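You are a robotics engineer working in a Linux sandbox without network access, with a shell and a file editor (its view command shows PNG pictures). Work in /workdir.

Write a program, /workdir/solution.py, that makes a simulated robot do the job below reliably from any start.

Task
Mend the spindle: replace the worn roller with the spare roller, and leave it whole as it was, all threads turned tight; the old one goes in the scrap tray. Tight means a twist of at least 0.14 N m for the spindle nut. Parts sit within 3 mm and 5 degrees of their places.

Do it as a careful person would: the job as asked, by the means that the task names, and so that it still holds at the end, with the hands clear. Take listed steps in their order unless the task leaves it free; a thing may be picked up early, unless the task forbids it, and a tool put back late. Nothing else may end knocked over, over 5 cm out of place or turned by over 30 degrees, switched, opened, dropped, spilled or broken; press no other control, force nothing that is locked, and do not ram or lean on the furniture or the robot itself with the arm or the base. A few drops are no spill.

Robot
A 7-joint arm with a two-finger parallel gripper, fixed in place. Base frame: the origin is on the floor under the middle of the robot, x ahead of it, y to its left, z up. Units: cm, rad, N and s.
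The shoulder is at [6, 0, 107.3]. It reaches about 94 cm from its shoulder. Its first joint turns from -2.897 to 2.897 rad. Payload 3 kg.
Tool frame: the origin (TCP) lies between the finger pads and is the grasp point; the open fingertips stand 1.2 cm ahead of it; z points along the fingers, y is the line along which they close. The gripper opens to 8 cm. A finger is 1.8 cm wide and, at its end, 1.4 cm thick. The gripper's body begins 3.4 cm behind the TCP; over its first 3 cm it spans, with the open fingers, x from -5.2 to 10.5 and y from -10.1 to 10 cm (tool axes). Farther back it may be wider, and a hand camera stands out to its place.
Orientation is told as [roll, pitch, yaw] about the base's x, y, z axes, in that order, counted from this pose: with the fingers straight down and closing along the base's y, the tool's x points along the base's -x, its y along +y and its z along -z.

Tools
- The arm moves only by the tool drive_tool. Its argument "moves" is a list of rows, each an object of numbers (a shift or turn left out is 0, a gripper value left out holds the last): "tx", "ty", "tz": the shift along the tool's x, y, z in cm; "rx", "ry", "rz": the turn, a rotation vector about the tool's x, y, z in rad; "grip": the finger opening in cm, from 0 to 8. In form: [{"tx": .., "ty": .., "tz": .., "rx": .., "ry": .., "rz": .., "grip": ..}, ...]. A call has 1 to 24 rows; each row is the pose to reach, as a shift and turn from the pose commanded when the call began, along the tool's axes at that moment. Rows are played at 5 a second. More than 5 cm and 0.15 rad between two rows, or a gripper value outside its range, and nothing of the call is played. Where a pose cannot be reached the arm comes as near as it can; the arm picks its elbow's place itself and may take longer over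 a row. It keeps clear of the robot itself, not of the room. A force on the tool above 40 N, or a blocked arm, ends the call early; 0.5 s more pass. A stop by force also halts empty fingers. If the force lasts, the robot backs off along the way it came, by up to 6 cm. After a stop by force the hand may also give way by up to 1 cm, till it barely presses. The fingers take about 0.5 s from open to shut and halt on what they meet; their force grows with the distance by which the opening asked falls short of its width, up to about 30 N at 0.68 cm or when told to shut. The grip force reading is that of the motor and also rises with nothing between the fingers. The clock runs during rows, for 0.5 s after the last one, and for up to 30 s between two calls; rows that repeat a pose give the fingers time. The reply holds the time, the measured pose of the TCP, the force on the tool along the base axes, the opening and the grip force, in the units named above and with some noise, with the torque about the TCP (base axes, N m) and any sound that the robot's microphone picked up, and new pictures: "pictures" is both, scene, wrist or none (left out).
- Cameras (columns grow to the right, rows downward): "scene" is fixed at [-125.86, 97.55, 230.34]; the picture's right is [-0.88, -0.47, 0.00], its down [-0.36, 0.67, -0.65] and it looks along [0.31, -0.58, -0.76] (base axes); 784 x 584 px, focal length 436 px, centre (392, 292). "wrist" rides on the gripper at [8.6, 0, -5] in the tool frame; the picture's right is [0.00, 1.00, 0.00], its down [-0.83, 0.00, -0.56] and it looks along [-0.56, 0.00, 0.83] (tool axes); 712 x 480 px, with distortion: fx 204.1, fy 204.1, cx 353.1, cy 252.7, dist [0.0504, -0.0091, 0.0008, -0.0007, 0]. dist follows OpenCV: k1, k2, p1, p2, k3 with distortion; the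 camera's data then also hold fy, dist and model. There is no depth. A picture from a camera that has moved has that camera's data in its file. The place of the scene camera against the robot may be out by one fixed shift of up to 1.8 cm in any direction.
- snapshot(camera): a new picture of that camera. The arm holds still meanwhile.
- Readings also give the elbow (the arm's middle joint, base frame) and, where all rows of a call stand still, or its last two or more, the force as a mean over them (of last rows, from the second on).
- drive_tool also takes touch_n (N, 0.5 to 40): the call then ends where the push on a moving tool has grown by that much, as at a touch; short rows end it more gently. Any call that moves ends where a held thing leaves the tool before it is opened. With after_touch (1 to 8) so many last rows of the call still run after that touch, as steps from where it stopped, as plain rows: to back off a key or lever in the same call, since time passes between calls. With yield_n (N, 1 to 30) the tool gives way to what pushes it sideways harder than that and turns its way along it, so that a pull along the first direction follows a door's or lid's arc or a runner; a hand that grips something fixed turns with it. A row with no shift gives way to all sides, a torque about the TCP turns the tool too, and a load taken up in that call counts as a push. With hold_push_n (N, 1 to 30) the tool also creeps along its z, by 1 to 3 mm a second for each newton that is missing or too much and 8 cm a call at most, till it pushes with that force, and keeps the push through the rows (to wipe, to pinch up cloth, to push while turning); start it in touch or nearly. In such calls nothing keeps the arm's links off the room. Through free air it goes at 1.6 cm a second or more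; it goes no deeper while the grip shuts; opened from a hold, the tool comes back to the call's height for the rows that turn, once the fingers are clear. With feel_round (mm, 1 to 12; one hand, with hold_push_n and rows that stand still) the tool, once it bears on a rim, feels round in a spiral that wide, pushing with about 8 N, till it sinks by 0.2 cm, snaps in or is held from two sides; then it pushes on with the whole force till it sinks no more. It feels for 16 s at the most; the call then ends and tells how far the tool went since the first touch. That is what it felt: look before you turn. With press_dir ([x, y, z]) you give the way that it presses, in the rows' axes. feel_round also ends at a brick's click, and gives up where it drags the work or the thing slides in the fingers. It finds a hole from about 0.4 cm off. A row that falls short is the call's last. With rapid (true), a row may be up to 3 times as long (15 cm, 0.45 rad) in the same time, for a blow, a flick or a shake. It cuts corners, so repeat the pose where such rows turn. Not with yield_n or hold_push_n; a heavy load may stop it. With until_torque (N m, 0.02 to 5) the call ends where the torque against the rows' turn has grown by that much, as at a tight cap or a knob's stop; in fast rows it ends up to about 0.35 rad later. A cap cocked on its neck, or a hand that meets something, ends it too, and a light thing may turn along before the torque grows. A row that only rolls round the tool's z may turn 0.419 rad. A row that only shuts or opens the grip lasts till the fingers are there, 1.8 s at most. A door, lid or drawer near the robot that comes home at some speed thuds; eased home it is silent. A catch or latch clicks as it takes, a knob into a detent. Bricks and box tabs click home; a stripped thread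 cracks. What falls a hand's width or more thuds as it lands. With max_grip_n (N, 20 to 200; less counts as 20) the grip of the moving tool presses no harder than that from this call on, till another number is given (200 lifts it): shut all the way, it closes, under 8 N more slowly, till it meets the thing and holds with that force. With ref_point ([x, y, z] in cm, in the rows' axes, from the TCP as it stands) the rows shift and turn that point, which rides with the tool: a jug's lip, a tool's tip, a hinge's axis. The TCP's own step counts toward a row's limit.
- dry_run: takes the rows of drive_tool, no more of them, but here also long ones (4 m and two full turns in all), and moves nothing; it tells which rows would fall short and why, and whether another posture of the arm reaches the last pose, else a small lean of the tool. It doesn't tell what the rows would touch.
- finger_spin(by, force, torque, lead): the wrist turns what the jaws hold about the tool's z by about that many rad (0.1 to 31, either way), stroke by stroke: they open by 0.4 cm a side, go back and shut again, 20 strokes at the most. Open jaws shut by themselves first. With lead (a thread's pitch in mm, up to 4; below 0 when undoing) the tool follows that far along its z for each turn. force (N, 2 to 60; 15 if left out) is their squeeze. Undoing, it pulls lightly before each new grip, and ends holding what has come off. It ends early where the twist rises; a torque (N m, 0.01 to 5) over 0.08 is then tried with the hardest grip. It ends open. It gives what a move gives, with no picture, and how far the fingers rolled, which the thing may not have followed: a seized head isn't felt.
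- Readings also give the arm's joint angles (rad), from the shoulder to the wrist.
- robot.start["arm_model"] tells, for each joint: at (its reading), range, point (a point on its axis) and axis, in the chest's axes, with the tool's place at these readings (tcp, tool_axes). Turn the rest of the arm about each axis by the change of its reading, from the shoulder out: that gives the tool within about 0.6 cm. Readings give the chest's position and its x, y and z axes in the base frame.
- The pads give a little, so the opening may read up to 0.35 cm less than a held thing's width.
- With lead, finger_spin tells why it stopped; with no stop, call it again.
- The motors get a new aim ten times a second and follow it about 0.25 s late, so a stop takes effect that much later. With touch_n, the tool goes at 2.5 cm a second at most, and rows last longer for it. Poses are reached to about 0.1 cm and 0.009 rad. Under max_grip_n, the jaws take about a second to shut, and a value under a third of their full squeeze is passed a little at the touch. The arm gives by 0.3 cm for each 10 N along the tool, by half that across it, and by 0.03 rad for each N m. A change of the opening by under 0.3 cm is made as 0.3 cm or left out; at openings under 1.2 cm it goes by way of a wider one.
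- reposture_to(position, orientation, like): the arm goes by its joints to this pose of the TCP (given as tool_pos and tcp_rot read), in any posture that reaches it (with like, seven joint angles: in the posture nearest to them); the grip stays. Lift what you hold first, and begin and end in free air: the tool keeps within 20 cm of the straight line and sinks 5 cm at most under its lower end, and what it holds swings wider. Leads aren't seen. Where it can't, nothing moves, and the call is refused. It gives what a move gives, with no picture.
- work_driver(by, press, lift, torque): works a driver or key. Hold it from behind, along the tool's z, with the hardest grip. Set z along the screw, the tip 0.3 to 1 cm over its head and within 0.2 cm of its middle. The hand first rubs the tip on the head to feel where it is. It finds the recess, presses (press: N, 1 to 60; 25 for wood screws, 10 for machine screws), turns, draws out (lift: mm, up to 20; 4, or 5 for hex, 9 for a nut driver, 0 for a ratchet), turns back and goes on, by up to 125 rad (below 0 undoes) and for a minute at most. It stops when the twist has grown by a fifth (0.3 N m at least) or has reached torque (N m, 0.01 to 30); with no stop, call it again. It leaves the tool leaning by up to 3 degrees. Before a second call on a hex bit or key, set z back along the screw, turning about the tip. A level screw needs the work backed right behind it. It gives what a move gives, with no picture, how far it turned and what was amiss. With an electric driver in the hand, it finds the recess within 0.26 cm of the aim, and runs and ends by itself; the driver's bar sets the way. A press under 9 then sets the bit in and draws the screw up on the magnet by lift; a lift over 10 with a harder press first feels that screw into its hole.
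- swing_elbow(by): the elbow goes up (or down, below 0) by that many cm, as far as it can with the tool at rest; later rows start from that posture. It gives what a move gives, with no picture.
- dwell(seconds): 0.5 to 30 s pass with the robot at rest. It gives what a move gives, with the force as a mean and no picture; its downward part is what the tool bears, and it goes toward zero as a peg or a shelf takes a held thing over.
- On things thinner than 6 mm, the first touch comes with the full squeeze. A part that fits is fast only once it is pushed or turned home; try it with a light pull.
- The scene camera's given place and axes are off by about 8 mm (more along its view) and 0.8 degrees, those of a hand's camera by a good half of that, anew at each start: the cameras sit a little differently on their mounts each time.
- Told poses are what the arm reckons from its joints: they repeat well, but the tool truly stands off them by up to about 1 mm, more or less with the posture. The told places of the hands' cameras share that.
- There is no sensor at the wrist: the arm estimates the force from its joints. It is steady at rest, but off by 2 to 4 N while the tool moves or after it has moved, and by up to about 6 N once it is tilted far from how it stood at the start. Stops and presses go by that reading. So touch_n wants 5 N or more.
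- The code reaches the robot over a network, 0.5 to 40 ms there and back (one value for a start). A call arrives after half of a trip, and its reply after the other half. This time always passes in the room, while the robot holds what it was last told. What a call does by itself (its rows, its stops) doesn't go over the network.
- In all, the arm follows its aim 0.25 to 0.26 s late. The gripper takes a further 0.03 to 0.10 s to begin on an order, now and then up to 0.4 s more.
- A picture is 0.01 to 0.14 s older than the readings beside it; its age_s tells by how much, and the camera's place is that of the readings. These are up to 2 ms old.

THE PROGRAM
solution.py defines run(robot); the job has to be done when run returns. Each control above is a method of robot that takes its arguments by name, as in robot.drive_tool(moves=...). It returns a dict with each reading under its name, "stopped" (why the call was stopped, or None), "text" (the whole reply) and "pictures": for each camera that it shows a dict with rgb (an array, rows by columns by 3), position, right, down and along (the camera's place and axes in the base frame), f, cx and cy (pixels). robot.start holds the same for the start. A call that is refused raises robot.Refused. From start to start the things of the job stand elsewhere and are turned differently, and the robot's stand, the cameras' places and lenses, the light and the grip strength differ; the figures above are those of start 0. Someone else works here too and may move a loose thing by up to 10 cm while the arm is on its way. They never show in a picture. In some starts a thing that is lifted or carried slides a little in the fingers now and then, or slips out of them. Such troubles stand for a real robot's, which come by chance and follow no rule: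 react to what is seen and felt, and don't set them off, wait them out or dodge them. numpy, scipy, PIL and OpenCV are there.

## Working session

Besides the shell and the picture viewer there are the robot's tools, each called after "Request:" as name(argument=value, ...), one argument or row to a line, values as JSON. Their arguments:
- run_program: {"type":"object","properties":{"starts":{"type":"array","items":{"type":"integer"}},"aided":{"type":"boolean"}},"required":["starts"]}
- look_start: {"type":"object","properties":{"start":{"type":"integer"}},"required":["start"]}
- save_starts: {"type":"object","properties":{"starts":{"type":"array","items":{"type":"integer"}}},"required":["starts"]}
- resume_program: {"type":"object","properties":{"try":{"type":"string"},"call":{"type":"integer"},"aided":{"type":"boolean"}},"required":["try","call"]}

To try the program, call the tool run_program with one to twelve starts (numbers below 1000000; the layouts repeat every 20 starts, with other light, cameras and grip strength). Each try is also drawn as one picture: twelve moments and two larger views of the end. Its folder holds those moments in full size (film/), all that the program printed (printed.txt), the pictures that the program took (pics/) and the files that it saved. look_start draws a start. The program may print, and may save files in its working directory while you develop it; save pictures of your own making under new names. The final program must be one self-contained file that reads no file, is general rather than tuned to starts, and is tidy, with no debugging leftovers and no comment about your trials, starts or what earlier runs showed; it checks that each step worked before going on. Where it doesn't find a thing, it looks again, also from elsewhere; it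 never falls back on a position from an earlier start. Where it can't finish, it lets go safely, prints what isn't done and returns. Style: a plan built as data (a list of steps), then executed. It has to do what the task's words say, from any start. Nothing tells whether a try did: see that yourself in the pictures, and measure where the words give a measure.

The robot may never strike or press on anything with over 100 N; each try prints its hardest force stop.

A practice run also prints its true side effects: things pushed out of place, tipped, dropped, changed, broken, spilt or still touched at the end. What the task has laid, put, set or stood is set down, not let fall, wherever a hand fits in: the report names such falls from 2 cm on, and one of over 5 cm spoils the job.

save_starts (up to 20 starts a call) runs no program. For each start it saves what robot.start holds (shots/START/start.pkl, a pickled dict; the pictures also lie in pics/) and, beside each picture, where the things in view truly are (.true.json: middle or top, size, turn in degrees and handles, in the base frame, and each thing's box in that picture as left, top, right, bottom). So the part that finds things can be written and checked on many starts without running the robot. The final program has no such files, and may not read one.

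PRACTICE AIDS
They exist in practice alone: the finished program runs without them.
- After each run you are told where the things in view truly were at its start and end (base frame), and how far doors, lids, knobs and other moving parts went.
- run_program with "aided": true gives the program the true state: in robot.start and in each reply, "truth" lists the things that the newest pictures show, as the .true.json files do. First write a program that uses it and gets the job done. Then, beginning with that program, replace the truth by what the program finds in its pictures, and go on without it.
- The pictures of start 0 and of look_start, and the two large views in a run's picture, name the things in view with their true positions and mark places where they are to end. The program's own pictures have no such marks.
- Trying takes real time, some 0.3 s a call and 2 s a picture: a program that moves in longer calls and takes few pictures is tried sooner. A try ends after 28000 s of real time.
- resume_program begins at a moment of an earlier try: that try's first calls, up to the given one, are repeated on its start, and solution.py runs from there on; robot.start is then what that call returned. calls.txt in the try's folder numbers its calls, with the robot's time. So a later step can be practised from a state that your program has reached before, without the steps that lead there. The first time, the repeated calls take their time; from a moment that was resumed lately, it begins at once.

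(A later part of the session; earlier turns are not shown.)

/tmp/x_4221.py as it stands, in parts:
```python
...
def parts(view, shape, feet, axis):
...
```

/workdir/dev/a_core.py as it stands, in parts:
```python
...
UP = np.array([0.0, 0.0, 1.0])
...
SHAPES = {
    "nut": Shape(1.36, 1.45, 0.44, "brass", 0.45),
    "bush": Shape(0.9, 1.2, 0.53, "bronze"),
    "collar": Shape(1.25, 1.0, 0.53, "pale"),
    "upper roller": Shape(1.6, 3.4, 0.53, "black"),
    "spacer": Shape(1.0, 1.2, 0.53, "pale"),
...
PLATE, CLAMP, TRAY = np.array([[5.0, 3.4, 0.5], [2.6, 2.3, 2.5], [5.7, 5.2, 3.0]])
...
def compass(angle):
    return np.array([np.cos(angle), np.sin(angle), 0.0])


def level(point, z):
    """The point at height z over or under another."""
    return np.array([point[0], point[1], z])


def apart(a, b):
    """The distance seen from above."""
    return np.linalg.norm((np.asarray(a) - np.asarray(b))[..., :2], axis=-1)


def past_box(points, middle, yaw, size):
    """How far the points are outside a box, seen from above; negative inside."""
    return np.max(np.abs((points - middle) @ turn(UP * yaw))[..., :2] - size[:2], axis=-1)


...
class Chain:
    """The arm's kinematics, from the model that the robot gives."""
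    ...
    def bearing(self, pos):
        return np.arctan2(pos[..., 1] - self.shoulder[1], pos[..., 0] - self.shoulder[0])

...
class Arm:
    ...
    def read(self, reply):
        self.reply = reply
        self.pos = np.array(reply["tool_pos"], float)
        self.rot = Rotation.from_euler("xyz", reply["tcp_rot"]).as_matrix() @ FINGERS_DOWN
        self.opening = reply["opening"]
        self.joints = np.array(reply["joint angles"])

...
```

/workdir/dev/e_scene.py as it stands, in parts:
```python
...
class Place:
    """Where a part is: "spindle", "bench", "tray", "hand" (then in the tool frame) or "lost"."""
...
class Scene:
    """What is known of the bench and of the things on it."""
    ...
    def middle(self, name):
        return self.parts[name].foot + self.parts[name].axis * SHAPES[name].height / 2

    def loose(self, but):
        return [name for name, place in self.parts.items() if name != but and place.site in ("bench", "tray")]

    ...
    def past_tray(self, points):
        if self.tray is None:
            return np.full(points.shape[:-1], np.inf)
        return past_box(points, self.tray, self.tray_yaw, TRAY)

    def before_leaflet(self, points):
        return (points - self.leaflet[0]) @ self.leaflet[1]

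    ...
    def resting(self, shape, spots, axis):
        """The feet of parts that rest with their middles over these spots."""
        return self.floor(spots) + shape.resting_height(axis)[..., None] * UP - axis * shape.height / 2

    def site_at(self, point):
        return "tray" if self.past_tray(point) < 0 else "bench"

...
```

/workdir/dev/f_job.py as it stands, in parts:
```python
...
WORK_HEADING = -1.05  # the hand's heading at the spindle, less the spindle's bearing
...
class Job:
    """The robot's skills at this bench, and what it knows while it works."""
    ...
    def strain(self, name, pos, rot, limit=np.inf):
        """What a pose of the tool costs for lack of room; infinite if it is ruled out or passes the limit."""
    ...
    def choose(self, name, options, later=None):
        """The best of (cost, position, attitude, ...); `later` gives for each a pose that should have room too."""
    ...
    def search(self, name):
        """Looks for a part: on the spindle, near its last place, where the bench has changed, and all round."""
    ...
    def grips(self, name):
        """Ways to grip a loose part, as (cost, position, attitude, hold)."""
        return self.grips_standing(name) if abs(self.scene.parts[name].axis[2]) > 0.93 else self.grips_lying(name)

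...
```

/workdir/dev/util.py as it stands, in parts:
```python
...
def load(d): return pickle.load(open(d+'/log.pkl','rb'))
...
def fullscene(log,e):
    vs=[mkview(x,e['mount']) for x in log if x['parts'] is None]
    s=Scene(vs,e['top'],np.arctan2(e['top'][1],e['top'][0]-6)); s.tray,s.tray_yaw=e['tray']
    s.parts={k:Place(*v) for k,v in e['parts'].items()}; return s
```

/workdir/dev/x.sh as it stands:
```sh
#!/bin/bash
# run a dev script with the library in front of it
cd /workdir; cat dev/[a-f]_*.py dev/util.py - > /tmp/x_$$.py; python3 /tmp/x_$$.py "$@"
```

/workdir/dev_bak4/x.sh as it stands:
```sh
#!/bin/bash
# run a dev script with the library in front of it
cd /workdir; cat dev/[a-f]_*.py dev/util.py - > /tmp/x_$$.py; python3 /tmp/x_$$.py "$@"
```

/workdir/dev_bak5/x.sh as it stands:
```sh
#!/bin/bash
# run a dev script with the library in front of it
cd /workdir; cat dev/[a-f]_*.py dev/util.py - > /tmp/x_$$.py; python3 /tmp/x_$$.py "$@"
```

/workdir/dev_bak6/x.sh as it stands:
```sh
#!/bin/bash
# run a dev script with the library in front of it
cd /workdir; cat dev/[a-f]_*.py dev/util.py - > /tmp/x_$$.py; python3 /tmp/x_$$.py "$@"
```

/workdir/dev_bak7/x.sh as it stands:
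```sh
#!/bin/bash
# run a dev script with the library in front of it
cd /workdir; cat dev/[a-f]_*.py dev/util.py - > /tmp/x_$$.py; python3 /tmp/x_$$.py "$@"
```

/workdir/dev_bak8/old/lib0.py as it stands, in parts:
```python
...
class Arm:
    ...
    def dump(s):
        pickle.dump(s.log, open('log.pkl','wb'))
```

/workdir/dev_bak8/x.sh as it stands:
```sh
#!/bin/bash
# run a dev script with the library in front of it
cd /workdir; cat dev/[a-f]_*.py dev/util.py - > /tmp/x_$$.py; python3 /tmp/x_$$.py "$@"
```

View /tmp/m.png

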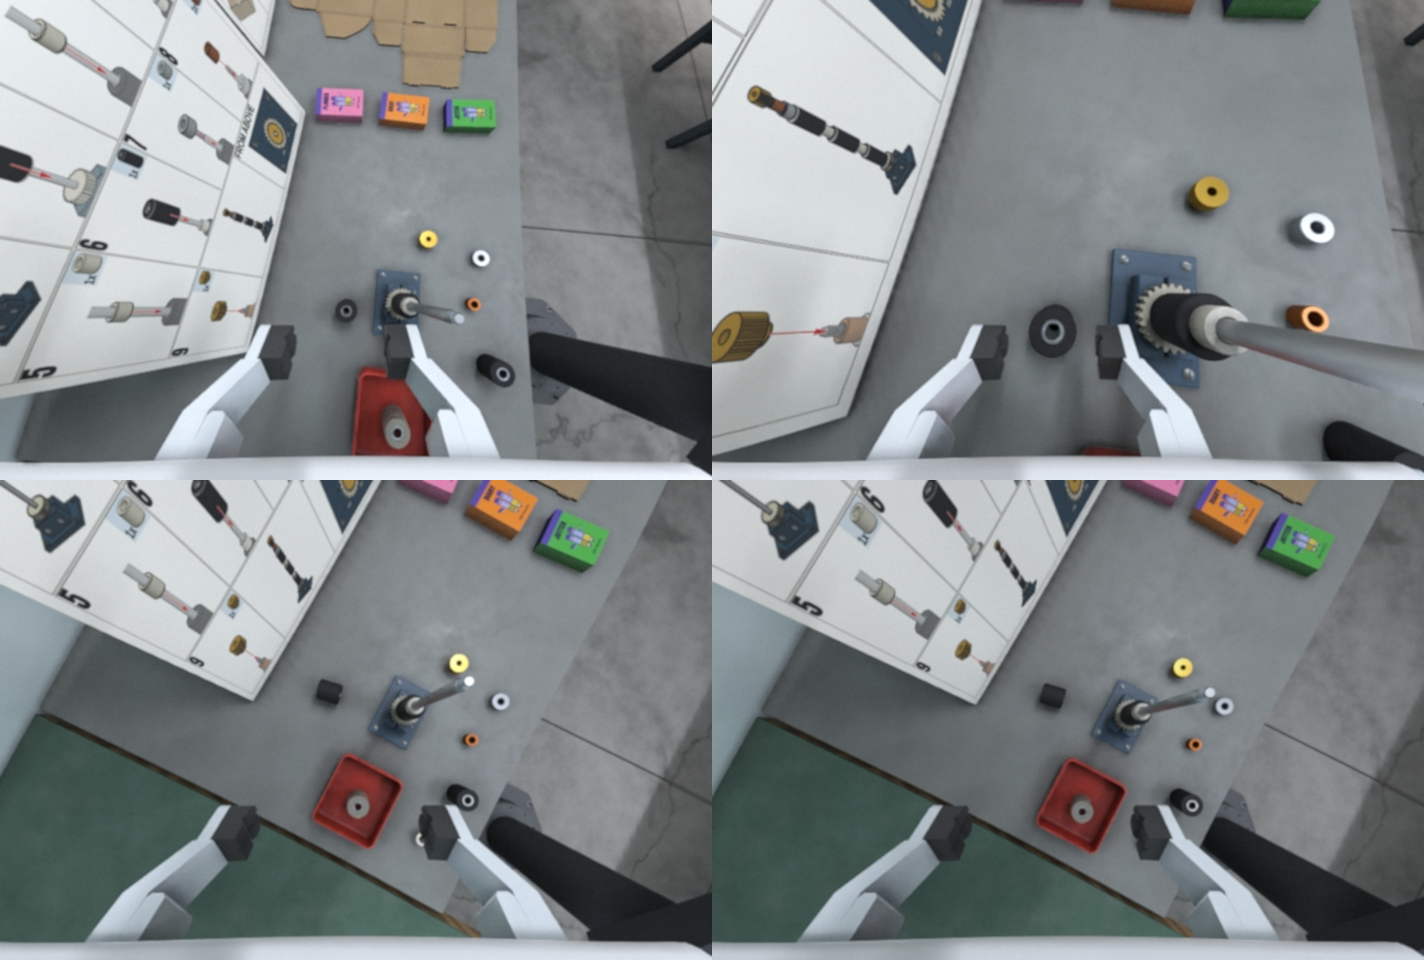

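```bash
cd /workdir; nproc; free -g | head -2; ls runs/*/log.pkl | tail -60 | tr '\n' ' '; cat > /tmp/mk.py <<'EOF'
import re
out={}
for d in sorted(glob.glob('runs/04[124]_*'))+sorted(glob.glob('runs/03[5-9]_*')):
    lay=int(d.split('start')[1])%20
    if lay in out: continue
    try: L=load(d)
    except Exception as e: continue
    log=L['log']
    es=[e for e in log if e['parts'] and e['parts']['worn roller'][0]=='tray' and e['parts']['spare roller'][0]=='bench' and all(e['parts'][n][0]=='bench' for n in ('nut','bush','collar','upper roller','spacer'))]
    if not es: continue
    s=fullscene(log,es[0])
    out[lay]=(L['start'],s.__dict__|{'parts':{k:(v.site,v.foot,v.axis) for k,v in s.parts.items()}})
    print(lay,d,flush=True)
pickle.dump(out,open('/workdir/dev/scenes.pkl','wb')); print(sorted(out))
EOF
dev/x.sh < /tmp/mk.py
```

```text
2
               total        used        free      shared  buff/cache   available
Mem:               3           0           3           0           0           3
runs/036_start1269/log.pkl runs/036_start1278/log.pkl runs/036_start1282/log.pkl runs/036_start1322/log.pkl runs/036_start902/log.pkl runs/037_start1102/log.pkl runs/037_start2000/log.pkl runs/037_start2001/log.pkl runs/037_start2003/log.pkl runs/037_start2004/log.pkl runs/037_start2005/log.pkl runs/037_start2006/log.pkl runs/037_start2007/log.pkl runs/037_start2008/log.pkl runs/037_start2009/log.pkl runs/037_start2010/log.pkl runs/037_start2017/log.pkl runs/038_start2100/log.pkl runs/038_start2102/log.pkl runs/038_start2104/log.pkl runs/038_start2107/log.pkl runs/038_start2111/log.pkl runs/038_start2112/log.pkl runs/038_start2113/log.pkl runs/038_start2114/log.pkl runs/038_start2115/log.pkl runs/038_start2116/log.pkl runs/038_start2118/log.pkl runs/038_start2119/log.pkl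 runs/039_start3002/log.pkl runs/039_start3003/log.pkl runs/039_start3007/log.pkl runs/039_start3013/log.pkl runs/039_start3015/log.pkl runs/039_start3018/log.pkl runs/040_start3029/log.pkl runs/040_start3030/log.pkl runs/040_start3033/log.pkl runs/040_start3036/log.pkl runs/040_start3037/log.pkl runs/040_start3039/log.pkl runs/041_start2113/log.pkl runs/041_start2118/log.pkl runs/041_start3041/log.pkl runs/041_start3042/log.pkl runs/041_start3045/log.pkl runs/041_start3046/log.pkl runs/041_start3048/log.pkl runs/041_start3049/log.pkl runs/041_start3051/log.pkl runs/041_start3054/log.pkl runs/041_start3056/log.pkl runs/041_start3057/log.pkl runs/042_start4001/log.pkl runs/042_start4006/log.pkl runs/042_start4010/log.pkl runs/042_start4013/log.pkl runs/042_start4015/log.pkl runs/042_start4019/log.pkl runs/044_start4104/log.pkl 13 runs/041_start2113
18 runs/041_start2118
1 runs/041_start3041
2 runs/041_start3042
5 runs/041_start3045
6 runs/041_start3046
8 runs/041_start3048
9 runs/041_start3049
11 runs/041_start3051
14 runs/041_start3054
16 runs/041_start3056
17 runs/041_start3057
10 runs/042_start4010
15 runs/042_start4015
19 runs/042_start4019
4 runs/044_start4104
0 runs/037_start2000
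3 runs/037_start2003
7 runs/037_start2007
12 runs/038_start2112
[0, 1, 2, 3, 4, 5, 6, 7, 8, 9, 10, 11, 12, 13, 14, 15, 16, 17, 18, 19]
```

```bash
cd /workdir; cat > dev/nr.py <<'EOF'
SC=pickle.load(open('/workdir/dev/scenes.pkl','rb'))
def mkjob(lay):
    start,d=SC[lay]
    j=Job.__new__(Job); j.chain=Chain(start); s=Scene.__new__(Scene); s.__dict__.update(d); s.parts={k:Place(*v) for k,v in d['parts'].items()}
    j.scene=s; j.blocked=[]; j.heading=j.chain.bearing(s.top)+WORK_HEADING; j.held=None
    return j
def cases(n,seed=0,R=17):
    rng=np.random.default_rng(seed); out=[]
    for lay in sorted(SC):
        j=mkjob(lay); s=j.scene; k=0
        while k<n:
            name=rng.choice(['nut','bush','collar','upper roller','spacer','spare roller']); sh=SHAPES[name]
            p=s.base+R*np.sqrt(rng.random())*compass(rng.random()*6.283)
            lying=rng.random()<(0.8 if sh.height>2 else 0.35 if name in('bush','spacer') else 0.1)
            axis=compass(rng.random()*6.283) if lying else UP
            r=np.hypot(sh.radius,sh.height/2) if lying else sh.radius
            if past_box(p,s.base,s.yaw,CLAMP)<r or abs(s.past_tray(p)+0.2)<r+0.2 or s.before_leaflet(p)<r: continue
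            if any(apart(p,s.middle(o))<SHAPES[o].radius+r for o in s.loose(name)): continue
            out.append((lay,name,Place(s.site_at(p),s.resting(sh,p,axis),axis))); k+=1
    return out
def evaluate(cs):
    res=[]
    for lay,name,place in cs:
        j=mkjob(lay); j.scene.parts[name]=place; t=time.process_time()
        try:
            pos,rot,hold=j.choose(name,j.grips(name)); res.append((True,j.strain(name,pos,rot),time.process_time()-t,hold.tilt))
        except NoRoom: res.append((False,np.inf,time.process_time()-t,0))
    return res
def report(cs,res):
    ok=np.array([r[0] for r in res]); ly=np.array([not c[2].upright for c in cs]); big=np.array([SHAPES[c[1]].height>2 for c in cs]); tr=np.array([c[2].site=='tray' for c in cs])
    for nm,m in (('all',ok|~ok),('lying big',ly&big),('lying small',ly&~big),('standing big',~ly&big),('standing small',~ly&~big),('tray',tr)):
        print(f'{nm:15s} n={m.sum():4d} noroom {100*(~ok[m]).mean():5.1f}%  (bench only {100*(~ok[m&~tr]).mean() if (m&~tr).any() else 0:5.1f}%)')
    print('time mean/max',np.mean([r[2] for r in res]),np.max([r[2] for r in res]))
EOF
(cat dev/nr.py; cat <<'EOF'
cs=cases(40); res=evaluate(cs); report(cs,res)
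pickle.dump([r[0] for r in res],open('/tmp/ok0.pkl','wb'))
for c,r in zip(cs,res):
    if not r[0]:
        s=mkjob(c[0]).scene; m=c[2].foot+c[2].axis*SHAPES[c[1]].height/2
        print(c[0],c[1],'lying' if not c[2].upright else 'stand',c[2].site,'spindle %.1f leaflet %.1f tray %.1f part %.1f reach %.0f'%(apart(m,s.base),s.before_leaflet(m),s.past_tray(m),min(apart(m,s.middle(o)) for o in s.loose(c[1])),apart(m,[6,0,0])))
EOF
) | OMP_NUM_THREADS=1 dev/x.sh
```

```text
all             n= 800 noroom  31.0%  (bench only  28.9%)
lying big       n= 135 noroom  40.7%  (bench only  39.8%)
lying small     n= 147 noroom  42.9%  (bench only  41.7%)
standing big    n=  54 noroom  14.8%  (bench only  13.2%)
standing small  n= 464 noroom  26.3%  (bench only  23.4%)
tray            n=  29 noroom  86.2%  (bench only   0.0%)
time mean/max 0.5232596874687501 4.3252506090000225
0 spare roller lying bench spindle 8.8 leaflet 6.2 tray 13.7 part 17.5 reach 59
0 spacer lying bench spindle 3.9 leaflet 14.1 tray 5.4 part 11.0 reach 50
0 bush stand bench spindle 16.4 leaflet 19.9 tray 1.2 part 6.4 reach 47
0 bush lying bench spindle 8.1 leaflet 6.0 tray 9.3 part 14.9 reach 59
0 nut stand bench spindle 6.5 leaflet 14.5 tray 2.9 part 8.5 reach 50
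0 spacer stand bench spindle 14.4 leaflet 1.5 tray 8.7 part 9.5 reach 65
0 spare roller stand bench spindle 12.3 leaflet 2.8 tray 12.0 part 15.6 reach 63
0 bush stand bench spindle 4.6 leaflet 15.9 tray 6.0 part 10.5 reach 48
0 bush stand bench spindle 5.0 leaflet 14.0 tray 4.2 part 9.8 reach 51
0 collar lying bench spindle 6.1 leaflet 7.8 tray 11.2 part 12.1 reach 57
0 spacer stand bench spindle 12.0 leaflet 3.2 tray 6.5 part 9.9 reach 63
1 spacer lying bench spindle 5.2 leaflet 22.1 tray 8.2 part 6.6 reach 54
1 collar stand tray spindle 11.8 leaflet 19.2 tray -1.7 part 5.1 reach 62
1 spacer stand bench spindle 4.6 leaflet 19.9 tray 5.9 part 9.7 reach 58
1 bush stand bench spindle 7.0 leaflet 17.5 tray 2.5 part 8.2 reach 61
1 collar stand bench spindle 5.2 leaflet 15.4 tray 12.8 part 7.1 reach 58
2 bush stand tray spindle 13.3 leaflet 32.4 tray -1.5 part 3.9 reach 59
2 spare roller lying bench spindle 13.2 leaflet 11.2 tray 14.8 part 18.4 reach 83
2 spacer lying bench spindle 10.7 leaflet 13.2 tray 15.3 part 10.7 reach 81
2 upper roller lying bench spindle 13.1 leaflet 13.2 tray 17.3 part 8.2 reach 82
2 spare roller stand bench spindle 13.7 leaflet 10.4 tray 17.5 part 15.2 reach 84
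2 bush lying bench spindle 8.7 leaflet 15.2 tray 9.7 part 5.7 reach 77
2 spacer stand bench spindle 12.2 leaflet 11.4 tray 14.1 part 8.7 reach 82
2 spare roller lying bench spindle 14.4 leaflet 11.5 tray 12.8 part 15.9 reach 82
2 upper roller lying bench spindle 9.4 leaflet 14.0 tray 13.1 part 10.2 reach 80
2 bush stand tray spindle 8.8 leaflet 28.5 tray -1.5 part 4.3 reach 63
2 nut stand bench spindle 10.1 leaflet 12.9 tray 13.5 part 9.9 reach 80
2 upper roller lying bench spindle 5.9 leaflet 20.1 tray 8.7 part 6.9 reach 74
2 collar stand bench spindle 14.3 leaflet 9.3 tray 17.5 part 12.4 reach 84
3 spacer lying bench spindle 14.8 leaflet 4.6 tray 11.9 part 13.4 reach 82
3 collar lying bench spindle 16.0 leaflet 4.4 tray 7.9 part 16.1 reach 84
3 upper roller lying bench spindle 16.7 leaflet 4.1 tray 7.3 part 16.0 reach 84
3 nut lying bench spindle 11.7 leaflet 7.3 tray 13.9 part 10.1 reach 79
3 bush lying bench spindle 7.6 leaflet 15.0 tray 3.6 part 9.4 reach 72
3 spacer stand tray spindle 16.2 leaflet 11.8 tray -3.2 part 3.1 reach 79
3 bush lying bench spindle 6.0 leaflet 17.9 tray 4.3 part 7.4 reach 68
3 bush lying bench spindle 14.8 leaflet 19.6 tray 1.1 part 6.9 reach 70
3 bush lying bench spindle 14.4 leaflet 16.3 tray 24.5 part 3.2 reach 66
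3 bush stand bench spindle 16.9 leaflet 6.0 tray 2.5 part 10.7 reach 83
4 collar lying bench spindle 16.1 leaflet 8.0 tray 7.9 part 9.3 reach 84
4 spacer stand bench spindle 14.9 leaflet 7.8 tray 18.7 part 12.0 reach 85
4 bush lying bench spindle 9.2 leaflet 22.4 tray 1.3 part 8.5 reach 66
4 spare roller lying bench spindle 8.5 leaflet 12.6 tray 4.9 part 13.1 reach 79
4 bush stand bench spindle 14.3 leaflet 24.2 tray 1.2 part 6.0 reach 64
4 collar stand bench spindle 7.1 leaflet 18.7 tray 2.2 part 8.2 reach 70
4 nut stand bench spindle 13.3 leaflet 7.0 tray 11.8 part 6.9 reach 85
4 spare roller lying bench spindle 13.8 leaflet 9.2 tray 18.1 part 14.8 reach 84
4 upper roller stand bench spindle 4.8 leaflet 14.6 tray 9.8 part 3.9 reach 77
4 nut stand bench spindle 15.7 leaflet 4.9 tray 10.9 part 8.7 reach 87
4 spacer stand tray spindle 13.6 leaflet 16.7 tray -2.5 part 3.1 reach 74
4 bush stand bench spindle 7.3 leaflet 12.1 tray 11.5 part 4.2 reach 79
4 upper roller stand bench spindle 6.6 leaflet 13.1 tray 10.5 part 3.4 reach 78
4 spacer lying tray spindle 11.0 leaflet 20.0 tray -1.6 part 4.5 reach 70
5 collar stand bench spindle 15.4 leaflet 5.4 tray 10.9 part 20.5 reach 85
5 upper roller lying bench spindle 13.2 leaflet 8.0 tray 8.5 part 18.3 reach 83
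5 spacer lying bench spindle 12.8 leaflet 7.4 tray 11.0 part 17.1 reach 82
5 nut lying bench spindle 14.7 leaflet 8.6 tray 8.3 part 15.2 reach 85
5 spare roller lying bench spindle 13.3 leaflet 7.4 tray 12.2 part 21.7 reach 81
5 spare roller lying bench spindle 6.7 leaflet 15.6 tray 4.1 part 10.7 reach 76
5 spare roller lying bench spindle 16.4 leaflet 5.0 tray 14.9 part 23.1 reach 83
5 spacer lying bench spindle 11.8 leaflet 8.5 tray 8.3 part 18.5 reach 82
5 spacer stand tray spindle 13.0 leaflet 23.3 tray -1.4 part 4.8 reach 72
5 nut stand tray spindle 12.4 leaflet 22.7 tray -2.2 part 4.4 reach 72
5 bush lying bench spindle 16.9 leaflet 4.1 tray 13.7 part 18.0 reach 84
5 spare roller lying bench spindle 14.2 leaflet 8.6 tray 18.7 part 17.6 reach 78
5 spacer stand bench spindle 4.8 leaflet 14.1 tray 8.6 part 15.1 reach 75
6 spacer stand bench spindle 6.3 leaflet 15.7 tray 4.8 part 9.7 reach 76
6 bush lying bench spindle 3.9 leaflet 14.6 tray 9.5 part 12.0 reach 75
6 spacer lying bench spindle 10.4 leaflet 9.3 tray 12.3 part 14.9 reach 82
6 nut lying bench spindle 16.9 leaflet 4.0 tray 15.4 part 19.5 reach 88
6 bush lying tray spindle 12.6 leaflet 17.7 tray -1.8 part 4.2 reach 77
6 nut stand bench spindle 12.3 leaflet 11.5 tray 4.4 part 10.2 reach 82
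6 spacer lying bench spindle 15.2 leaflet 5.0 tray 16.2 part 17.0 reach 86
6 nut stand bench spindle 15.9 leaflet 4.3 tray 17.8 part 16.5 reach 87
6 bush stand bench spindle 16.7 leaflet 3.5 tray 17.2 part 18.0 reach 88
6 upper roller stand bench spindle 14.8 leaflet 9.5 tray 5.5 part 12.2 reach 85
6 spare roller lying bench spindle 9.7 leaflet 10.3 tray 16.0 part 19.3 reach 80
6 spare roller lying bench spindle 12.9 leaflet 11.3 tray 4.7 part 10.7 reach 83
6 collar stand bench spindle 3.9 leaflet 18.4 tray 4.9 part 7.4 reach 72
6 spacer lying bench spindle 9.1 leaflet 12.6 tray 6.4 part 11.9 reach 80
6 spacer stand bench spindle 11.1 leaflet 8.2 tray 15.5 part 12.8 reach 82
6 spacer stand bench spindle 4.0 leaflet 14.3 tray 11.6 part 9.6 reach 75
7 collar stand bench spindle 16.3 leaflet 14.7 tray 24.3 part 2.9 reach 86
7 collar lying bench spindle 16.7 leaflet 12.4 tray 6.4 part 11.9 reach 88
7 spare roller lying bench spindle 7.9 leaflet 19.4 tray 16.8 part 6.8 reach 80
7 upper roller lying bench spindle 8.4 leaflet 15.4 tray 14.1 part 12.4 reach 84
7 bush lying bench spindle 7.4 leaflet 15.0 tray 8.2 part 15.7 reach 84
7 bush lying bench spindle 3.7 leaflet 18.0 tray 10.0 part 12.2 reach 80
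7 spacer stand bench spindle 7.8 leaflet 14.5 tray 8.3 part 16.0 reach 84
7 upper roller lying bench spindle 9.9 leaflet 13.3 tray 11.3 part 16.2 reach 86
7 spacer stand bench spindle 9.7 leaflet 13.5 tray 5.7 part 14.5 reach 85
7 spare roller lying bench spindle 13.5 leaflet 14.5 tray 3.9 part 10.4 reach 85
7 collar stand bench spindle 15.6 leaflet 8.3 tray 14.8 part 15.0 reach 92
7 collar stand bench spindle 5.4 leaflet 16.3 tray 9.7 part 14.0 reach 82
7 upper roller lying bench spindle 6.6 leaflet 21.4 tray 2.6 part 8.3 reach 77
7 bush lying bench spindle 7.8 leaflet 14.8 tray 7.2 part 15.0 reach 84
7 bush stand bench spindle 16.1 leaflet 9.7 tray 19.2 part 10.3 reach 91
7 spare roller lying bench spindle 13.2 leaflet 10.8 tray 7.7 part 17.7 reach 89
7 nut stand tray spindle 16.3 leaflet 24.8 tray -2.2 part 3.2 reach 73
7 upper roller lying bench spindle 16.0 leaflet 15.1 tray 23.8 part 3.3 reach 86
8 bush stand bench spindle 10.0 leaflet 4.0 tray 8.6 part 17.3 reach 81
8 spacer stand bench spindle 10.2 leaflet 3.5 tray 5.4 part 14.5 reach 81
8 upper roller lying bench spindle 7.0 leaflet 7.8 tray 11.2 part 14.1 reach 78
8 upper roller lying bench spindle 6.5 leaflet 8.5 tray 11.9 part 13.1 reach 78
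8 nut stand bench spindle 8.9 leaflet 5.7 tray 11.3 part 19.0 reach 80
8 spacer stand bench spindle 4.3 leaflet 12.3 tray 5.4 part 10.9 reach 70
8 bush stand bench spindle 16.6 leaflet 1.9 tray 16.3 part 19.5 reach 88
8 nut stand bench spindle 8.0 leaflet 6.7 tray 11.8 part 18.4 reach 79
9 spare roller lying bench spindle 12.9 leaflet 9.8 tray 17.3 part 19.4 reach 84
9 nut stand bench spindle 14.5 leaflet 8.5 tray 17.5 part 19.7 reach 86
9 bush stand tray spindle 5.9 leaflet 25.3 tray -1.3 part 4.6 reach 66
9 nut lying bench spindle 4.9 leaflet 20.6 tray 3.9 part 10.1 reach 72
9 collar stand bench spindle 14.8 leaflet 7.7 tray 19.4 part 17.1 reach 86
9 spacer lying bench spindle 12.2 leaflet 16.0 tray 7.7 part 8.2 reach 78
9 spare roller lying bench spindle 11.1 leaflet 11.7 tray 15.6 part 15.5 reach 82
9 spare roller lying bench spindle 9.4 leaflet 12.8 tray 13.4 part 17.1 reach 81
9 spare roller lying bench spindle 11.6 leaflet 29.2 tray 3.2 part 6.9 reach 61
9 collar stand bench spindle 17.0 leaflet 7.0 tray 18.7 part 19.5 reach 88
9 collar stand bench spindle 10.0 leaflet 12.0 tray 13.6 part 15.6 reach 81
9 upper roller lying bench spindle 12.3 leaflet 17.6 tray 10.2 part 4.8 reach 75
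9 collar stand bench spindle 15.6 leaflet 9.4 tray 15.5 part 16.0 reach 85
9 nut stand bench spindle 13.8 leaflet 8.6 tray 17.9 part 17.7 reach 85
9 collar stand bench spindle 11.3 leaflet 10.6 tray 15.7 part 14.9 reach 83
9 bush stand bench spindle 4.7 leaflet 21.3 tray 2.7 part 8.8 reach 71
9 spacer stand bench spindle 13.5 leaflet 9.4 tray 16.4 part 18.1 reach 85
9 bush lying bench spindle 5.6 leaflet 22.7 tray 2.6 part 5.1 reach 69
9 spare roller lying bench spindle 12.0 leaflet 14.1 tray 10.6 part 11.3 reach 80
10 spare roller lying bench spindle 12.6 leaflet 4.0 tray 14.5 part 16.3 reach 74
10 nut stand tray spindle 15.7 leaflet 14.1 tray -4.2 part 4.2 reach 69
10 nut stand bench spindle 13.9 leaflet 3.8 tray 6.0 part 15.5 reach 77
10 nut stand tray spindle 16.5 leaflet 13.8 tray -4.0 part 3.3 reach 70
10 spare roller stand tray spindle 13.0 leaflet 15.5 tray -3.2 part 7.2 reach 67
10 collar stand bench spindle 12.6 leaflet 2.6 tray 11.7 part 18.4 reach 75
10 collar stand bench spindle 5.2 leaflet 11.4 tray 4.4 part 10.8 reach 67
10 bush stand tray spindle 12.6 leaflet 16.2 tray -1.8 part 8.5 reach 65
10 collar stand bench spindle 3.8 leaflet 16.1 tray 9.7 part 3.6 reach 60
10 collar stand bench spindle 10.8 leaflet 4.5 tray 5.1 part 17.8 reach 75
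10 upper roller lying tray spindle 12.4 leaflet 12.4 tray -3.2 part 7.5 reach 70
10 collar stand tray spindle 15.3 leaflet 12.1 tray -3.9 part 4.5 reach 71
10 bush lying bench spindle 12.3 leaflet 3.8 tray 6.2 part 17.9 reach 76
10 bush stand bench spindle 14.6 leaflet 1.9 tray 8.2 part 18.4 reach 78
10 bush stand bench spindle 5.9 leaflet 8.2 tray 10.6 part 11.8 reach 69
10 spare roller lying tray spindle 12.3 leaflet 14.7 tray -3.1 part 7.5 reach 68
11 collar stand bench spindle 4.4 leaflet 21.9 tray 13.5 part 7.3 reach 60
11 collar stand tray spindle 12.2 leaflet 23.6 tray -2.9 part 3.7 reach 65
11 spare roller lying bench spindle 15.5 leaflet 15.5 tray 2.9 part 8.0 reach 74
11 spacer lying bench spindle 4.9 leaflet 19.2 tray 6.0 part 9.5 reach 66
12 nut lying bench spindle 9.7 leaflet 10.6 tray 2.0 part 9.4 reach 74
12 spacer stand bench spindle 13.5 leaflet 6.6 tray 6.6 part 12.1 reach 78
12 spacer lying tray spindle 15.2 leaflet 15.4 tray -1.6 part 4.2 reach 71
12 bush stand bench spindle 6.8 leaflet 19.8 tray 1.0 part 7.5 reach 63
12 spacer lying bench spindle 14.2 leaflet 8.4 tray 2.4 part 8.0 reach 77
12 bush lying bench spindle 4.4 leaflet 14.6 tray 6.0 part 11.3 reach 68
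12 bush stand bench spindle 15.5 leaflet 5.0 tray 8.7 part 15.3 reach 80
12 spacer lying bench spindle 9.8 leaflet 10.0 tray 2.9 part 10.9 reach 74
12 bush stand bench spindle 4.8 leaflet 14.8 tray 2.2 part 7.6 reach 68
13 nut lying bench spindle 11.6 leaflet 5.7 tray 18.4 part 4.4 reach 74
13 bush stand bench spindle 11.3 leaflet 3.3 tray 1.5 part 8.8 reach 85
13 bush stand tray spindle 13.3 leaflet 6.2 tray -2.3 part 3.5 reach 85
13 spacer lying bench spindle 4.1 leaflet 13.6 tray 9.9 part 8.2 reach 70
13 spacer lying bench spindle 10.1 leaflet 2.4 tray 11.7 part 10.3 reach 80
13 spacer lying bench spindle 9.4 leaflet 2.4 tray 9.7 part 11.6 reach 81
13 collar stand bench spindle 7.6 leaflet 3.5 tray 7.4 part 12.7 reach 80
13 spacer lying bench spindle 7.4 leaflet 5.2 tray 12.7 part 7.6 reach 77
13 nut stand bench spindle 4.3 leaflet 10.2 tray 13.4 part 6.2 reach 72
13 collar lying bench spindle 6.5 leaflet 5.2 tray 10.6 part 9.3 reach 78
13 spare roller lying bench spindle 16.6 leaflet 15.7 tray 3.1 part 3.5 reach 79
13 bush lying bench spindle 7.7 leaflet 11.2 tray 1.8 part 8.0 reach 77
13 nut stand tray spindle 11.6 leaflet 7.1 tray -2.3 part 4.1 reach 83
14 bush lying bench spindle 12.8 leaflet 5.3 tray 1.2 part 7.5 reach 73
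14 spare roller lying bench spindle 12.4 leaflet 3.3 tray 17.8 part 13.2 reach 75
14 spare roller lying bench spindle 7.2 leaflet 6.6 tray 4.3 part 11.3 reach 71
14 spacer stand bench spindle 5.2 leaflet 6.1 tray 8.5 part 14.7 reach 71
14 spacer lying bench spindle 8.3 leaflet 14.6 tray 2.2 part 9.2 reach 62
14 bush lying bench spindle 12.2 leaflet 4.8 tray 19.5 part 10.7 reach 73
14 bush stand bench spindle 9.8 leaflet 2.7 tray 6.0 part 14.8 reach 75
14 spacer stand bench spindle 7.1 leaflet 10.2 tray 2.1 part 7.8 reach 67
14 collar stand bench spindle 11.3 leaflet 1.7 tray 14.1 part 15.5 reach 76
14 bush stand tray spindle 15.8 leaflet 7.9 tray -1.7 part 3.5 reach 71
14 spacer stand bench spindle 11.2 leaflet 3.7 tray 2.9 part 10.9 reach 74
14 spare roller lying bench spindle 13.8 leaflet 18.3 tray 19.7 part 4.9 reach 58
14 collar stand bench spindle 9.8 leaflet 2.3 tray 11.3 part 16.1 reach 76
14 bush lying bench spindle 13.5 leaflet 20.7 tray 6.8 part 3.0 reach 54
14 nut stand bench spindle 9.8 leaflet 3.9 tray 15.3 part 14.8 reach 74
14 upper roller lying bench spindle 5.1 leaflet 11.2 tray 4.1 part 9.9 reach 66
15 bush stand bench spindle 5.2 leaflet 17.7 tray 5.1 part 11.1 reach 72
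15 spare roller lying bench spindle 11.4 leaflet 11.1 tray 6.7 part 16.7 reach 80
15 bush stand bench spindle 15.9 leaflet 7.1 tray 16.0 part 18.1 reach 84
15 nut stand bench spindle 16.6 leaflet 6.0 tray 12.1 part 21.4 reach 86
15 nut stand bench spindle 10.8 leaflet 11.0 tray 7.1 part 16.7 reach 80
15 collar stand bench spindle 16.5 leaflet 7.2 tray 17.9 part 17.6 reach 84
15 collar stand bench spindle 4.1 leaflet 23.1 tray 9.3 part 7.9 reach 65
15 bush stand bench spindle 8.4 leaflet 20.4 tray 1.0 part 6.5 reach 69
15 spacer lying bench spindle 11.4 leaflet 12.8 tray 17.7 part 11.3 reach 78
15 upper roller lying bench spindle 5.5 leaflet 22.9 tray 4.6 part 10.2 reach 67
15 spare roller lying bench spindle 16.6 leaflet 11.4 tray 22.9 part 13.8 reach 81
16 bush stand bench spindle 14.9 leaflet 25.3 tray 1.1 part 6.8 reach 73
16 nut stand bench spindle 14.9 leaflet 13.7 tray 2.5 part 7.6 reach 86
16 collar stand bench spindle 11.1 leaflet 12.2 tray 4.1 part 12.0 reach 86
16 bush lying bench spindle 9.7 leaflet 12.2 tray 12.8 part 18.0 reach 85
16 nut stand bench spindle 6.9 leaflet 14.0 tray 10.0 part 13.1 reach 83
16 bush stand bench spindle 8.0 leaflet 15.3 tray 3.1 part 10.3 reach 83
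16 spare roller stand bench spindle 16.8 leaflet 6.2 tray 12.1 part 21.9 reach 93
16 upper roller lying bench spindle 9.2 leaflet 14.4 tray 3.2 part 11.4 reach 84
16 nut stand bench spindle 10.4 leaflet 11.0 tray 8.8 part 16.4 reach 87
16 bush lying bench spindle 15.4 leaflet 11.6 tray 5.0 part 10.4 reach 88
16 collar stand bench spindle 9.9 leaflet 13.8 tray 2.2 part 10.6 reach 85
16 spacer stand bench spindle 13.8 leaflet 8.2 tray 10.7 part 17.9 reach 90
16 collar stand bench spindle 9.7 leaflet 14.8 tray 1.3 part 9.2 reach 84
16 spare roller lying bench spindle 9.6 leaflet 12.9 tray 5.1 part 14.0 reach 86
16 spare roller lying bench spindle 6.5 leaflet 21.3 tray 3.0 part 8.6 reach 76
16 nut stand tray spindle 11.5 leaflet 19.1 tray -2.1 part 3.7 reach 80
16 nut stand bench spindle 9.9 leaflet 12.6 tray 14.3 part 11.7 reach 84
16 spacer lying bench spindle 12.5 leaflet 11.1 tray 15.9 part 13.0 reach 86
16 upper roller stand bench spindle 15.9 leaflet 7.6 tray 14.1 part 17.9 reach 91
17 upper roller lying bench spindle 12.7 leaflet 13.5 tray 8.3 part 17.7 reach 87
17 nut stand bench spindle 12.3 leaflet 17.4 tray 2.7 part 9.0 reach 86
17 collar stand bench spindle 15.2 leaflet 12.5 tray 8.4 part 14.8 reach 90
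17 upper roller lying bench spindle 12.1 leaflet 14.1 tray 11.7 part 13.2 reach 84
17 collar stand bench spindle 16.7 leaflet 13.6 tray 6.9 part 12.0 reach 90
17 bush lying bench spindle 14.1 leaflet 13.7 tray 7.3 part 13.9 reach 88
17 nut stand bench spindle 4.2 leaflet 20.4 tray 7.4 part 13.7 reach 79
17 bush stand bench spindle 12.9 leaflet 12.9 tray 11.6 part 13.1 reach 85
17 spare roller lying bench spindle 12.0 leaflet 14.2 tray 7.4 part 16.8 reach 86
17 collar stand bench spindle 5.7 leaflet 18.6 tray 9.6 part 12.2 reach 79
17 spacer lying bench spindle 16.9 leaflet 9.6 tray 12.7 part 20.5 reach 90
17 collar lying bench spindle 16.5 leaflet 12.1 tray 17.5 part 7.0 reach 84
17 spacer stand bench spindle 11.2 leaflet 14.1 tray 7.3 part 16.6 reach 85
17 nut stand bench spindle 11.5 leaflet 15.9 tray 4.6 part 12.2 reach 86
17 nut stand bench spindle 17.0 leaflet 14.6 tray 5.7 part 10.7 reach 90
18 spacer lying bench spindle 14.4 leaflet 9.3 tray 10.8 part 4.8 reach 76
18 spacer lying bench spindle 6.0 leaflet 11.6 tray 10.1 part 7.9 reach 72
18 bush lying bench spindle 12.2 leaflet 5.1 tray 17.4 part 13.3 reach 80
18 bush stand bench spindle 8.1 leaflet 16.1 tray 3.1 part 5.4 reach 67
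18 spacer stand tray spindle 9.7 leaflet 20.1 tray -1.4 part 4.2 reach 62
18 upper roller lying bench spindle 11.4 leaflet 10.1 tray 12.8 part 5.6 reach 75
18 upper roller lying bench spindle 12.2 leaflet 8.8 tray 14.3 part 7.1 reach 77
18 nut stand bench spindle 4.8 leaflet 16.5 tray 3.4 part 6.8 reach 67
18 spacer lying bench spindle 4.5 leaflet 11.5 tray 9.8 part 9.8 reach 72
18 bush stand bench spindle 4.6 leaflet 17.8 tray 1.6 part 8.0 reach 65
19 collar stand bench spindle 13.5 leaflet 5.8 tray 8.4 part 19.7 reach 80
19 spare roller lying bench spindle 16.6 leaflet 5.1 tray 17.1 part 21.2 reach 81
19 spacer stand bench spindle 5.3 leaflet 17.4 tray 14.6 part 8.2 reach 65
19 bush lying bench spindle 15.1 leaflet 4.6 tray 10.4 part 21.3 reach 81
19 upper roller lying bench spindle 5.1 leaflet 13.5 tray 8.4 part 12.0 reach 71
19 spacer stand bench spindle 16.6 leaflet 3.4 tray 13.2 part 22.8 reach 82
19 spare roller lying bench spindle 16.6 leaflet 5.4 tray 10.0 part 16.5 reach 82
19 spare roller lying bench spindle 8.1 leaflet 12.7 tray 4.0 part 12.1 reach 73
```

```bash
cd /workdir; python3 - <<'EOF'
import glob,re,numpy as np,pickle
rows=[];tries=0
for f in sorted(glob.glob('runs/*/notes.txt')):
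    L=open(f).read().split('\n')
    if any('FORCED' in l for l in L): forced=True
    else: forced=False
    top=None
    if int(f[5:8])<22: continue
    tries+=not forced
    for i,l in enumerate(L):
        m=re.search(r'felt \S+ \[(.*?)\]',l)
        if m and top is None: top=np.array(m.group(1).split(),float)
        m=re.search(r'SLIP (.*?) \[(.*?)\]',l)
        if m and top is not None:
            name=m.group(1); p=np.array(m.group(2).split(),float); isf='FORCED' in L[i-1]
            found=None
            for l2 in L[i+1:]:
                if 'SLIP' in l2: break
                m2=re.search(r'search '+name+r' (\S+) \[(.*?)\] \[(.*?)\]',l2)
                if m2 and float(m2.group(1))>0.3: found=(np.array(m2.group(2).split(),float),np.array(m2.group(3).split(),float)); break
                m2=re.search(r'on spindle '+name+r' \[(.*?)\]',l2)
                if m2 and max(map(float,m2.group(1).split()))>0.36: found='spindle'; break
            rows.append((f[5:-10],name,isf,p,top,found))
real=[r for r in rows if not r[2]]
print(tries,len(real),len(rows))
for r in real:
    d=np.hypot(*(r[3]-r[4])[:2]); f=r[5]
    print(r[0],r[1][:6],'d%.0f h%.0f'%(d,r[3][2]-74), f if f is None or isinstance(f,str) else 'moved %.1f %s'%(np.hypot(*(f[0]-r[3])[:2]),'L' if f[1][2]<0.5 else 'S'),end=' | ')
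pickle.dump(rows,open('/tmp/slips.pkl','wb'))
EOF
echo; grep -l "no room" runs/*/notes.txt | tr '\n' ' '
```

```text
120 77 201
022_start207 nut d11 h6 moved 0.0 S | 022_start213 bush d0 h22 spindle | 022_start214 nut d12 h23 moved 0.2 S | 022_start216 nut d9 h23 moved 4.2 S | 023_start311 upper  d17 h9 moved 0.1 S | 023_start311 collar d18 h21 moved 7.1 S | 024_start411 collar d12 h16 moved 0.0 S | 024_start411 nut d12 h8 moved 5.8 S | 024_start411 nut d9 h7 moved 5.0 S | 024_start414 spare  d17 h9 moved 1.7 L | 024_start419 spacer d17 h20 moved 0.9 S | 024_start420 upper  d15 h19 moved 0.1 S | 024_start420 nut d12 h23 moved 8.7 S | 025_start512 upper  d0 h18 spindle | 025_start512 collar d0 h19 spindle | 026_start600 spacer d13 h23 moved 0.9 L | 026_start600 spare  d11 h25 moved 20.8 L | 026_start600 bush d11 h22 moved 4.8 S | 026_start607 collar d7 h23 moved 0.7 S | 026_start608 nut d7 h23 moved 0.2 S | 026_start608 upper  d0 h19 spindle | 026_start608 upper  d16 h11 moved 0.5 S | 026_start608 upper  d16 h8 moved 0.1 S | 026_start608 upper  d16 h8 moved 0.2 S | 026_start610 spacer d15 h23 moved 6.1 L | 026_start611 nut d12 h11 moved 0.1 S | 027_start713 bush d11 h16 moved 0.1 S | 027_start713 spacer d20 h8 moved 1.6 S | 027_start714 collar d0 h23 spindle | 027_start714 nut d10 h7 moved 0.8 S | 027_start715 collar d15 h11 moved 7.4 S | 027_start717 collar d0 h23 spindle | 027_start717 bush d13 h8 moved 3.6 L | 027_start717 bush d11 h6 moved 0.1 S | 027_start719 nut d12 h6 moved 1.1 S | 027_start719 nut d7 h23 moved 1.6 S | 028_start803 bush d15 h17 moved 0.4 S | 028_start804 nut d13 h23 moved 0.9 S | 028_start804 upper  d0 h20 spindle | 028_start804 spacer d20 h23 moved 0.6 S | 028_start809 spacer d9 h23 moved 1.7 S | 029_start822 upper  d0 h24 spindle | 029_start831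 nut d12 h19 moved 0.2 S | 029_start831 nut d15 h23 moved 13.7 S | 029_start831 nut d27 h15 moved 0.3 S | 030_start913 upper  d19 h25 moved 2.1 S | 037_start2001 nut d11 h8 moved 3.9 L | 037_start2004 upper  d16 h25 moved 0.1 S | 037_start2007 collar d15 h4 moved 0.1 S | 037_start2007 spacer d15 h23 moved 5.9 S | 037_start2008 upper  d16 h12 moved 2.2 L | 037_start2008 upper  d16 h8 moved 3.5 S | 037_start2008 nut d11 h14 moved 0.1 S | 038_start2100 collar d12 h9 moved 0.1 S | 038_start2100 bush d17 h6 moved 1.3 S | 038_start2113 upper  d10 h25 None | 038_start2118 nut d4 h23 None | 038_start2119 upper  d21 h9 moved 0.1 S | 039_start3002 nut d15 h23 moved 2.4 S | 039_start3002 collar d16 h23 moved 1.3 S | 040_start3033 nut d47 h23 moved 1.6 S | 040_start3033 nut d47 h15 moved 1.7 S | 040_start3033 spacer d26 h23 moved 2.3 S | 041_start2113 spacer d19 h14 None | 041_start2113 spare  d17 h9 moved 0.5 S | 041_start2113 spare  d17 h8 moved 0.3 S | 041_start2113 spacer d19 h12 moved 2.0 S | 041_start2118 nut d0 h23 spindle | 041_start3045 spacer d18 h21 moved 0.2 S | 041_start3046 upper  d12 h25 moved 2.0 S | 041_start3046 spacer d17 h3 moved 0.3 S | 041_start3054 spare  d17 h8 moved 0.2 S | 042_start4006 spare  d11 h22 moved 0.1 S | 042_start4013 collar d0 h19 spindle | 042_start4013 upper  d20 h25 moved 4.7 L | 044_start4104 bush d12 h11 moved 0.0 S | 044_start4104 upper  d16 h24 moved 0.3 S | 
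runs/014_start3/notes.txt runs/014_start4/notes.txt runs/017_start9/notes.txt runs/019_start10/notes.txt runs/019_start11/notes.txt runs/019_start16/notes.txt runs/019_start17/notes.txt runs/019_start19/notes.txt runs/019_start2/notes.txt runs/019_start3/notes.txt runs/019_start4/notes.txt runs/019_start5/notes.txt runs/019_start6/notes.txt runs/020_start11/notes.txt runs/020_start12/notes.txt runs/020_start15/notes.txt runs/020_start2/notes.txt runs/020_start5/notes.txt runs/020_start9/notes.txt runs/022_start209/notes.txt runs/022_start214/notes.txt runs/025_start508/notes.txt runs/025_start512/notes.txt runs/026_start600/notes.txt runs/038_start2118/notes.txt runs/039_start3013/notes.txt runs/039_start3015/notes.txt runs/041_start2113/notes.txt runs/042_start4006/notes.txt runs/042_start4019/notes.txt 
```

```bash
cd /workdir; cat >> dev/nr.py <<'EOF'
def realistic(n,seed=0):
    rng=np.random.default_rng(seed); out=[]
    rows=[r for r in pickle.load(open('/tmp/slips.pkl','rb')) if r[5] is not None and not isinstance(r[5],str)]
    for lay in sorted(SC):
        j=mkjob(lay); s=j.scene; k=0
        while k<n:
            name=rng.choice(['nut','bush','collar','upper roller','spacer','spare roller']); sh=SHAPES[name]
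            pool=[r for r in rows if (SHAPES[r[1]].height>2)==(sh.height>2)]
            r=pool[rng.integers(len(pool))]; moved=apart(r[5][0],r[3]); lying=r[5][1][2]<0.5
            home=s.middle(name); share=1.0 if r[3][2]<96 or rng.random()<0.5 else rng.uniform(0.2,1)
            p=level(s.base+(home-s.base)*share,s.base[2])+moved*compass(rng.random()*6.283)
            axis=compass(rng.random()*6.283) if lying else UP
            r=np.hypot(sh.radius,sh.height/2) if lying else sh.radius
            if past_box(p,s.base,s.yaw,CLAMP)<r or abs(s.past_tray(p)+0.2)<r+0.2 or s.before_leaflet(p)<r: continue
            if any(apart(p,s.middle(o))<SHAPES[o].radius+r for o in s.loose(name)): continue
            out.append((lay,name,Place(s.site_at(p),s.resting(sh,p,axis),axis))); k+=1
    return out
def describe(c):
    s=mkjob(c[0]).scene; m=c[2].foot+c[2].axis*SHAPES[c[1]].height/2
    return ' '.join(map(str,(c[0],c[1],'lying' if not c[2].upright else 'stand',c[2].site,'spindle %.1f leaflet %.1f tray %.1f part %.1f reach %.0f'%(apart(m,s.base),s.before_leaflet(m),s.past_tray(m),min(apart(m,s.middle(o)) for o in s.loose(c[1])),apart(m,[6,0,0])))))
def dump(cs,path): pickle.dump([(c[0],c[1],(c[2].site,c[2].foot,c[2].axis)) for c in cs],open(path,'wb'))
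def undump(path): return [(a,b,Place(*c)) for a,b,c in pickle.load(open(path,'rb'))]
EOF
(cat dev/nr.py; cat <<'EOF'
cs=realistic(60); res=evaluate(cs); report(cs,res)
bad=[c for c,r in zip(cs,res) if not r[0]]; dump(bad,'/tmp/bad_real.pkl')
for c in bad: print(describe(c))
cs=cases(40); dump([c for c,o in zip(cs,pickle.load(open('/tmp/ok0.pkl','rb'))) if not o],'/tmp/bad_uni.pkl')
EOF
) | OMP_NUM_THREADS=1 dev/x.sh
```

```text
all             n=1200 noroom   2.0%  (bench only   1.9%)
lying big       n=  99 noroom   6.1%  (bench only   6.1%)
lying small     n= 105 noroom   5.7%  (bench only   5.7%)
standing big    n= 303 noroom   0.3%  (bench only   0.3%)
standing small  n= 693 noroom   1.6%  (bench only   1.4%)
tray            n=   1 noroom 100.0%  (bench only   0.0%)
time mean/max 0.1308817498791666 3.6207880290000034
0 bush lying bench spindle 4.0 leaflet 13.4 tray 5.2 part 10.9 reach 51
0 spacer stand bench spindle 5.0 leaflet 14.5 tray 13.4 part 8.8 reach 49
2 spare roller lying bench spindle 9.8 leaflet 14.8 tray 10.1 part 14.2 reach 78
2 collar stand bench spindle 4.5 leaflet 22.6 tray 5.2 part 9.1 reach 70
2 spacer stand bench spindle 6.4 leaflet 16.9 tray 8.0 part 6.5 reach 75
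2 bush stand bench spindle 4.0 leaflet 20.2 tray 4.7 part 7.9 reach 72
3 spacer stand bench spindle 4.4 leaflet 14.9 tray 14.4 part 8.8 reach 69
4 spare roller stand bench spindle 5.1 leaflet 14.6 tray 7.6 part 14.3 reach 76
6 nut stand bench spindle 3.8 leaflet 20.8 tray 7.8 part 8.8 reach 68
6 upper roller lying bench spindle 10.5 leaflet 21.8 tray 2.4 part 8.2 reach 72
7 spacer stand bench spindle 19.9 leaflet 10.0 tray 25.3 part 16.8 reach 91
7 spacer lying bench spindle 18.5 leaflet 14.1 tray 26.2 part 12.9 reach 87
10 spare roller lying bench spindle 8.3 leaflet 7.6 tray 4.5 part 15.2 reach 72
10 collar lying bench spindle 14.7 leaflet 19.3 tray 1.8 part 7.2 reach 63
11 spare roller lying bench spindle 8.6 leaflet 16.4 tray 4.7 part 12.7 reach 70
11 spare roller lying bench spindle 6.5 leaflet 21.1 tray 2.9 part 8.8 reach 65
13 spacer stand tray spindle 13.4 leaflet 10.2 tray -3.2 part 2.7 reach 82
13 bush stand bench spindle 4.2 leaflet 10.1 tray 13.3 part 13.3 reach 72
13 bush stand bench spindle 4.3 leaflet 9.6 tray 13.3 part 13.9 reach 72
17 spacer lying bench spindle 20.9 leaflet 6.4 tray 16.8 part 20.9 reach 92
17 spare roller lying bench spindle 9.6 leaflet 18.5 tray 16.1 part 7.1 reach 78
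17 bush lying bench spindle 7.1 leaflet 23.7 tray 2.5 part 8.1 reach 78
17 nut stand bench spindle 4.7 leaflet 19.7 tray 10.6 part 15.8 reach 78
19 collar lying bench spindle 6.4 leaflet 20.4 tray 3.7 part 9.6 reach 64
```

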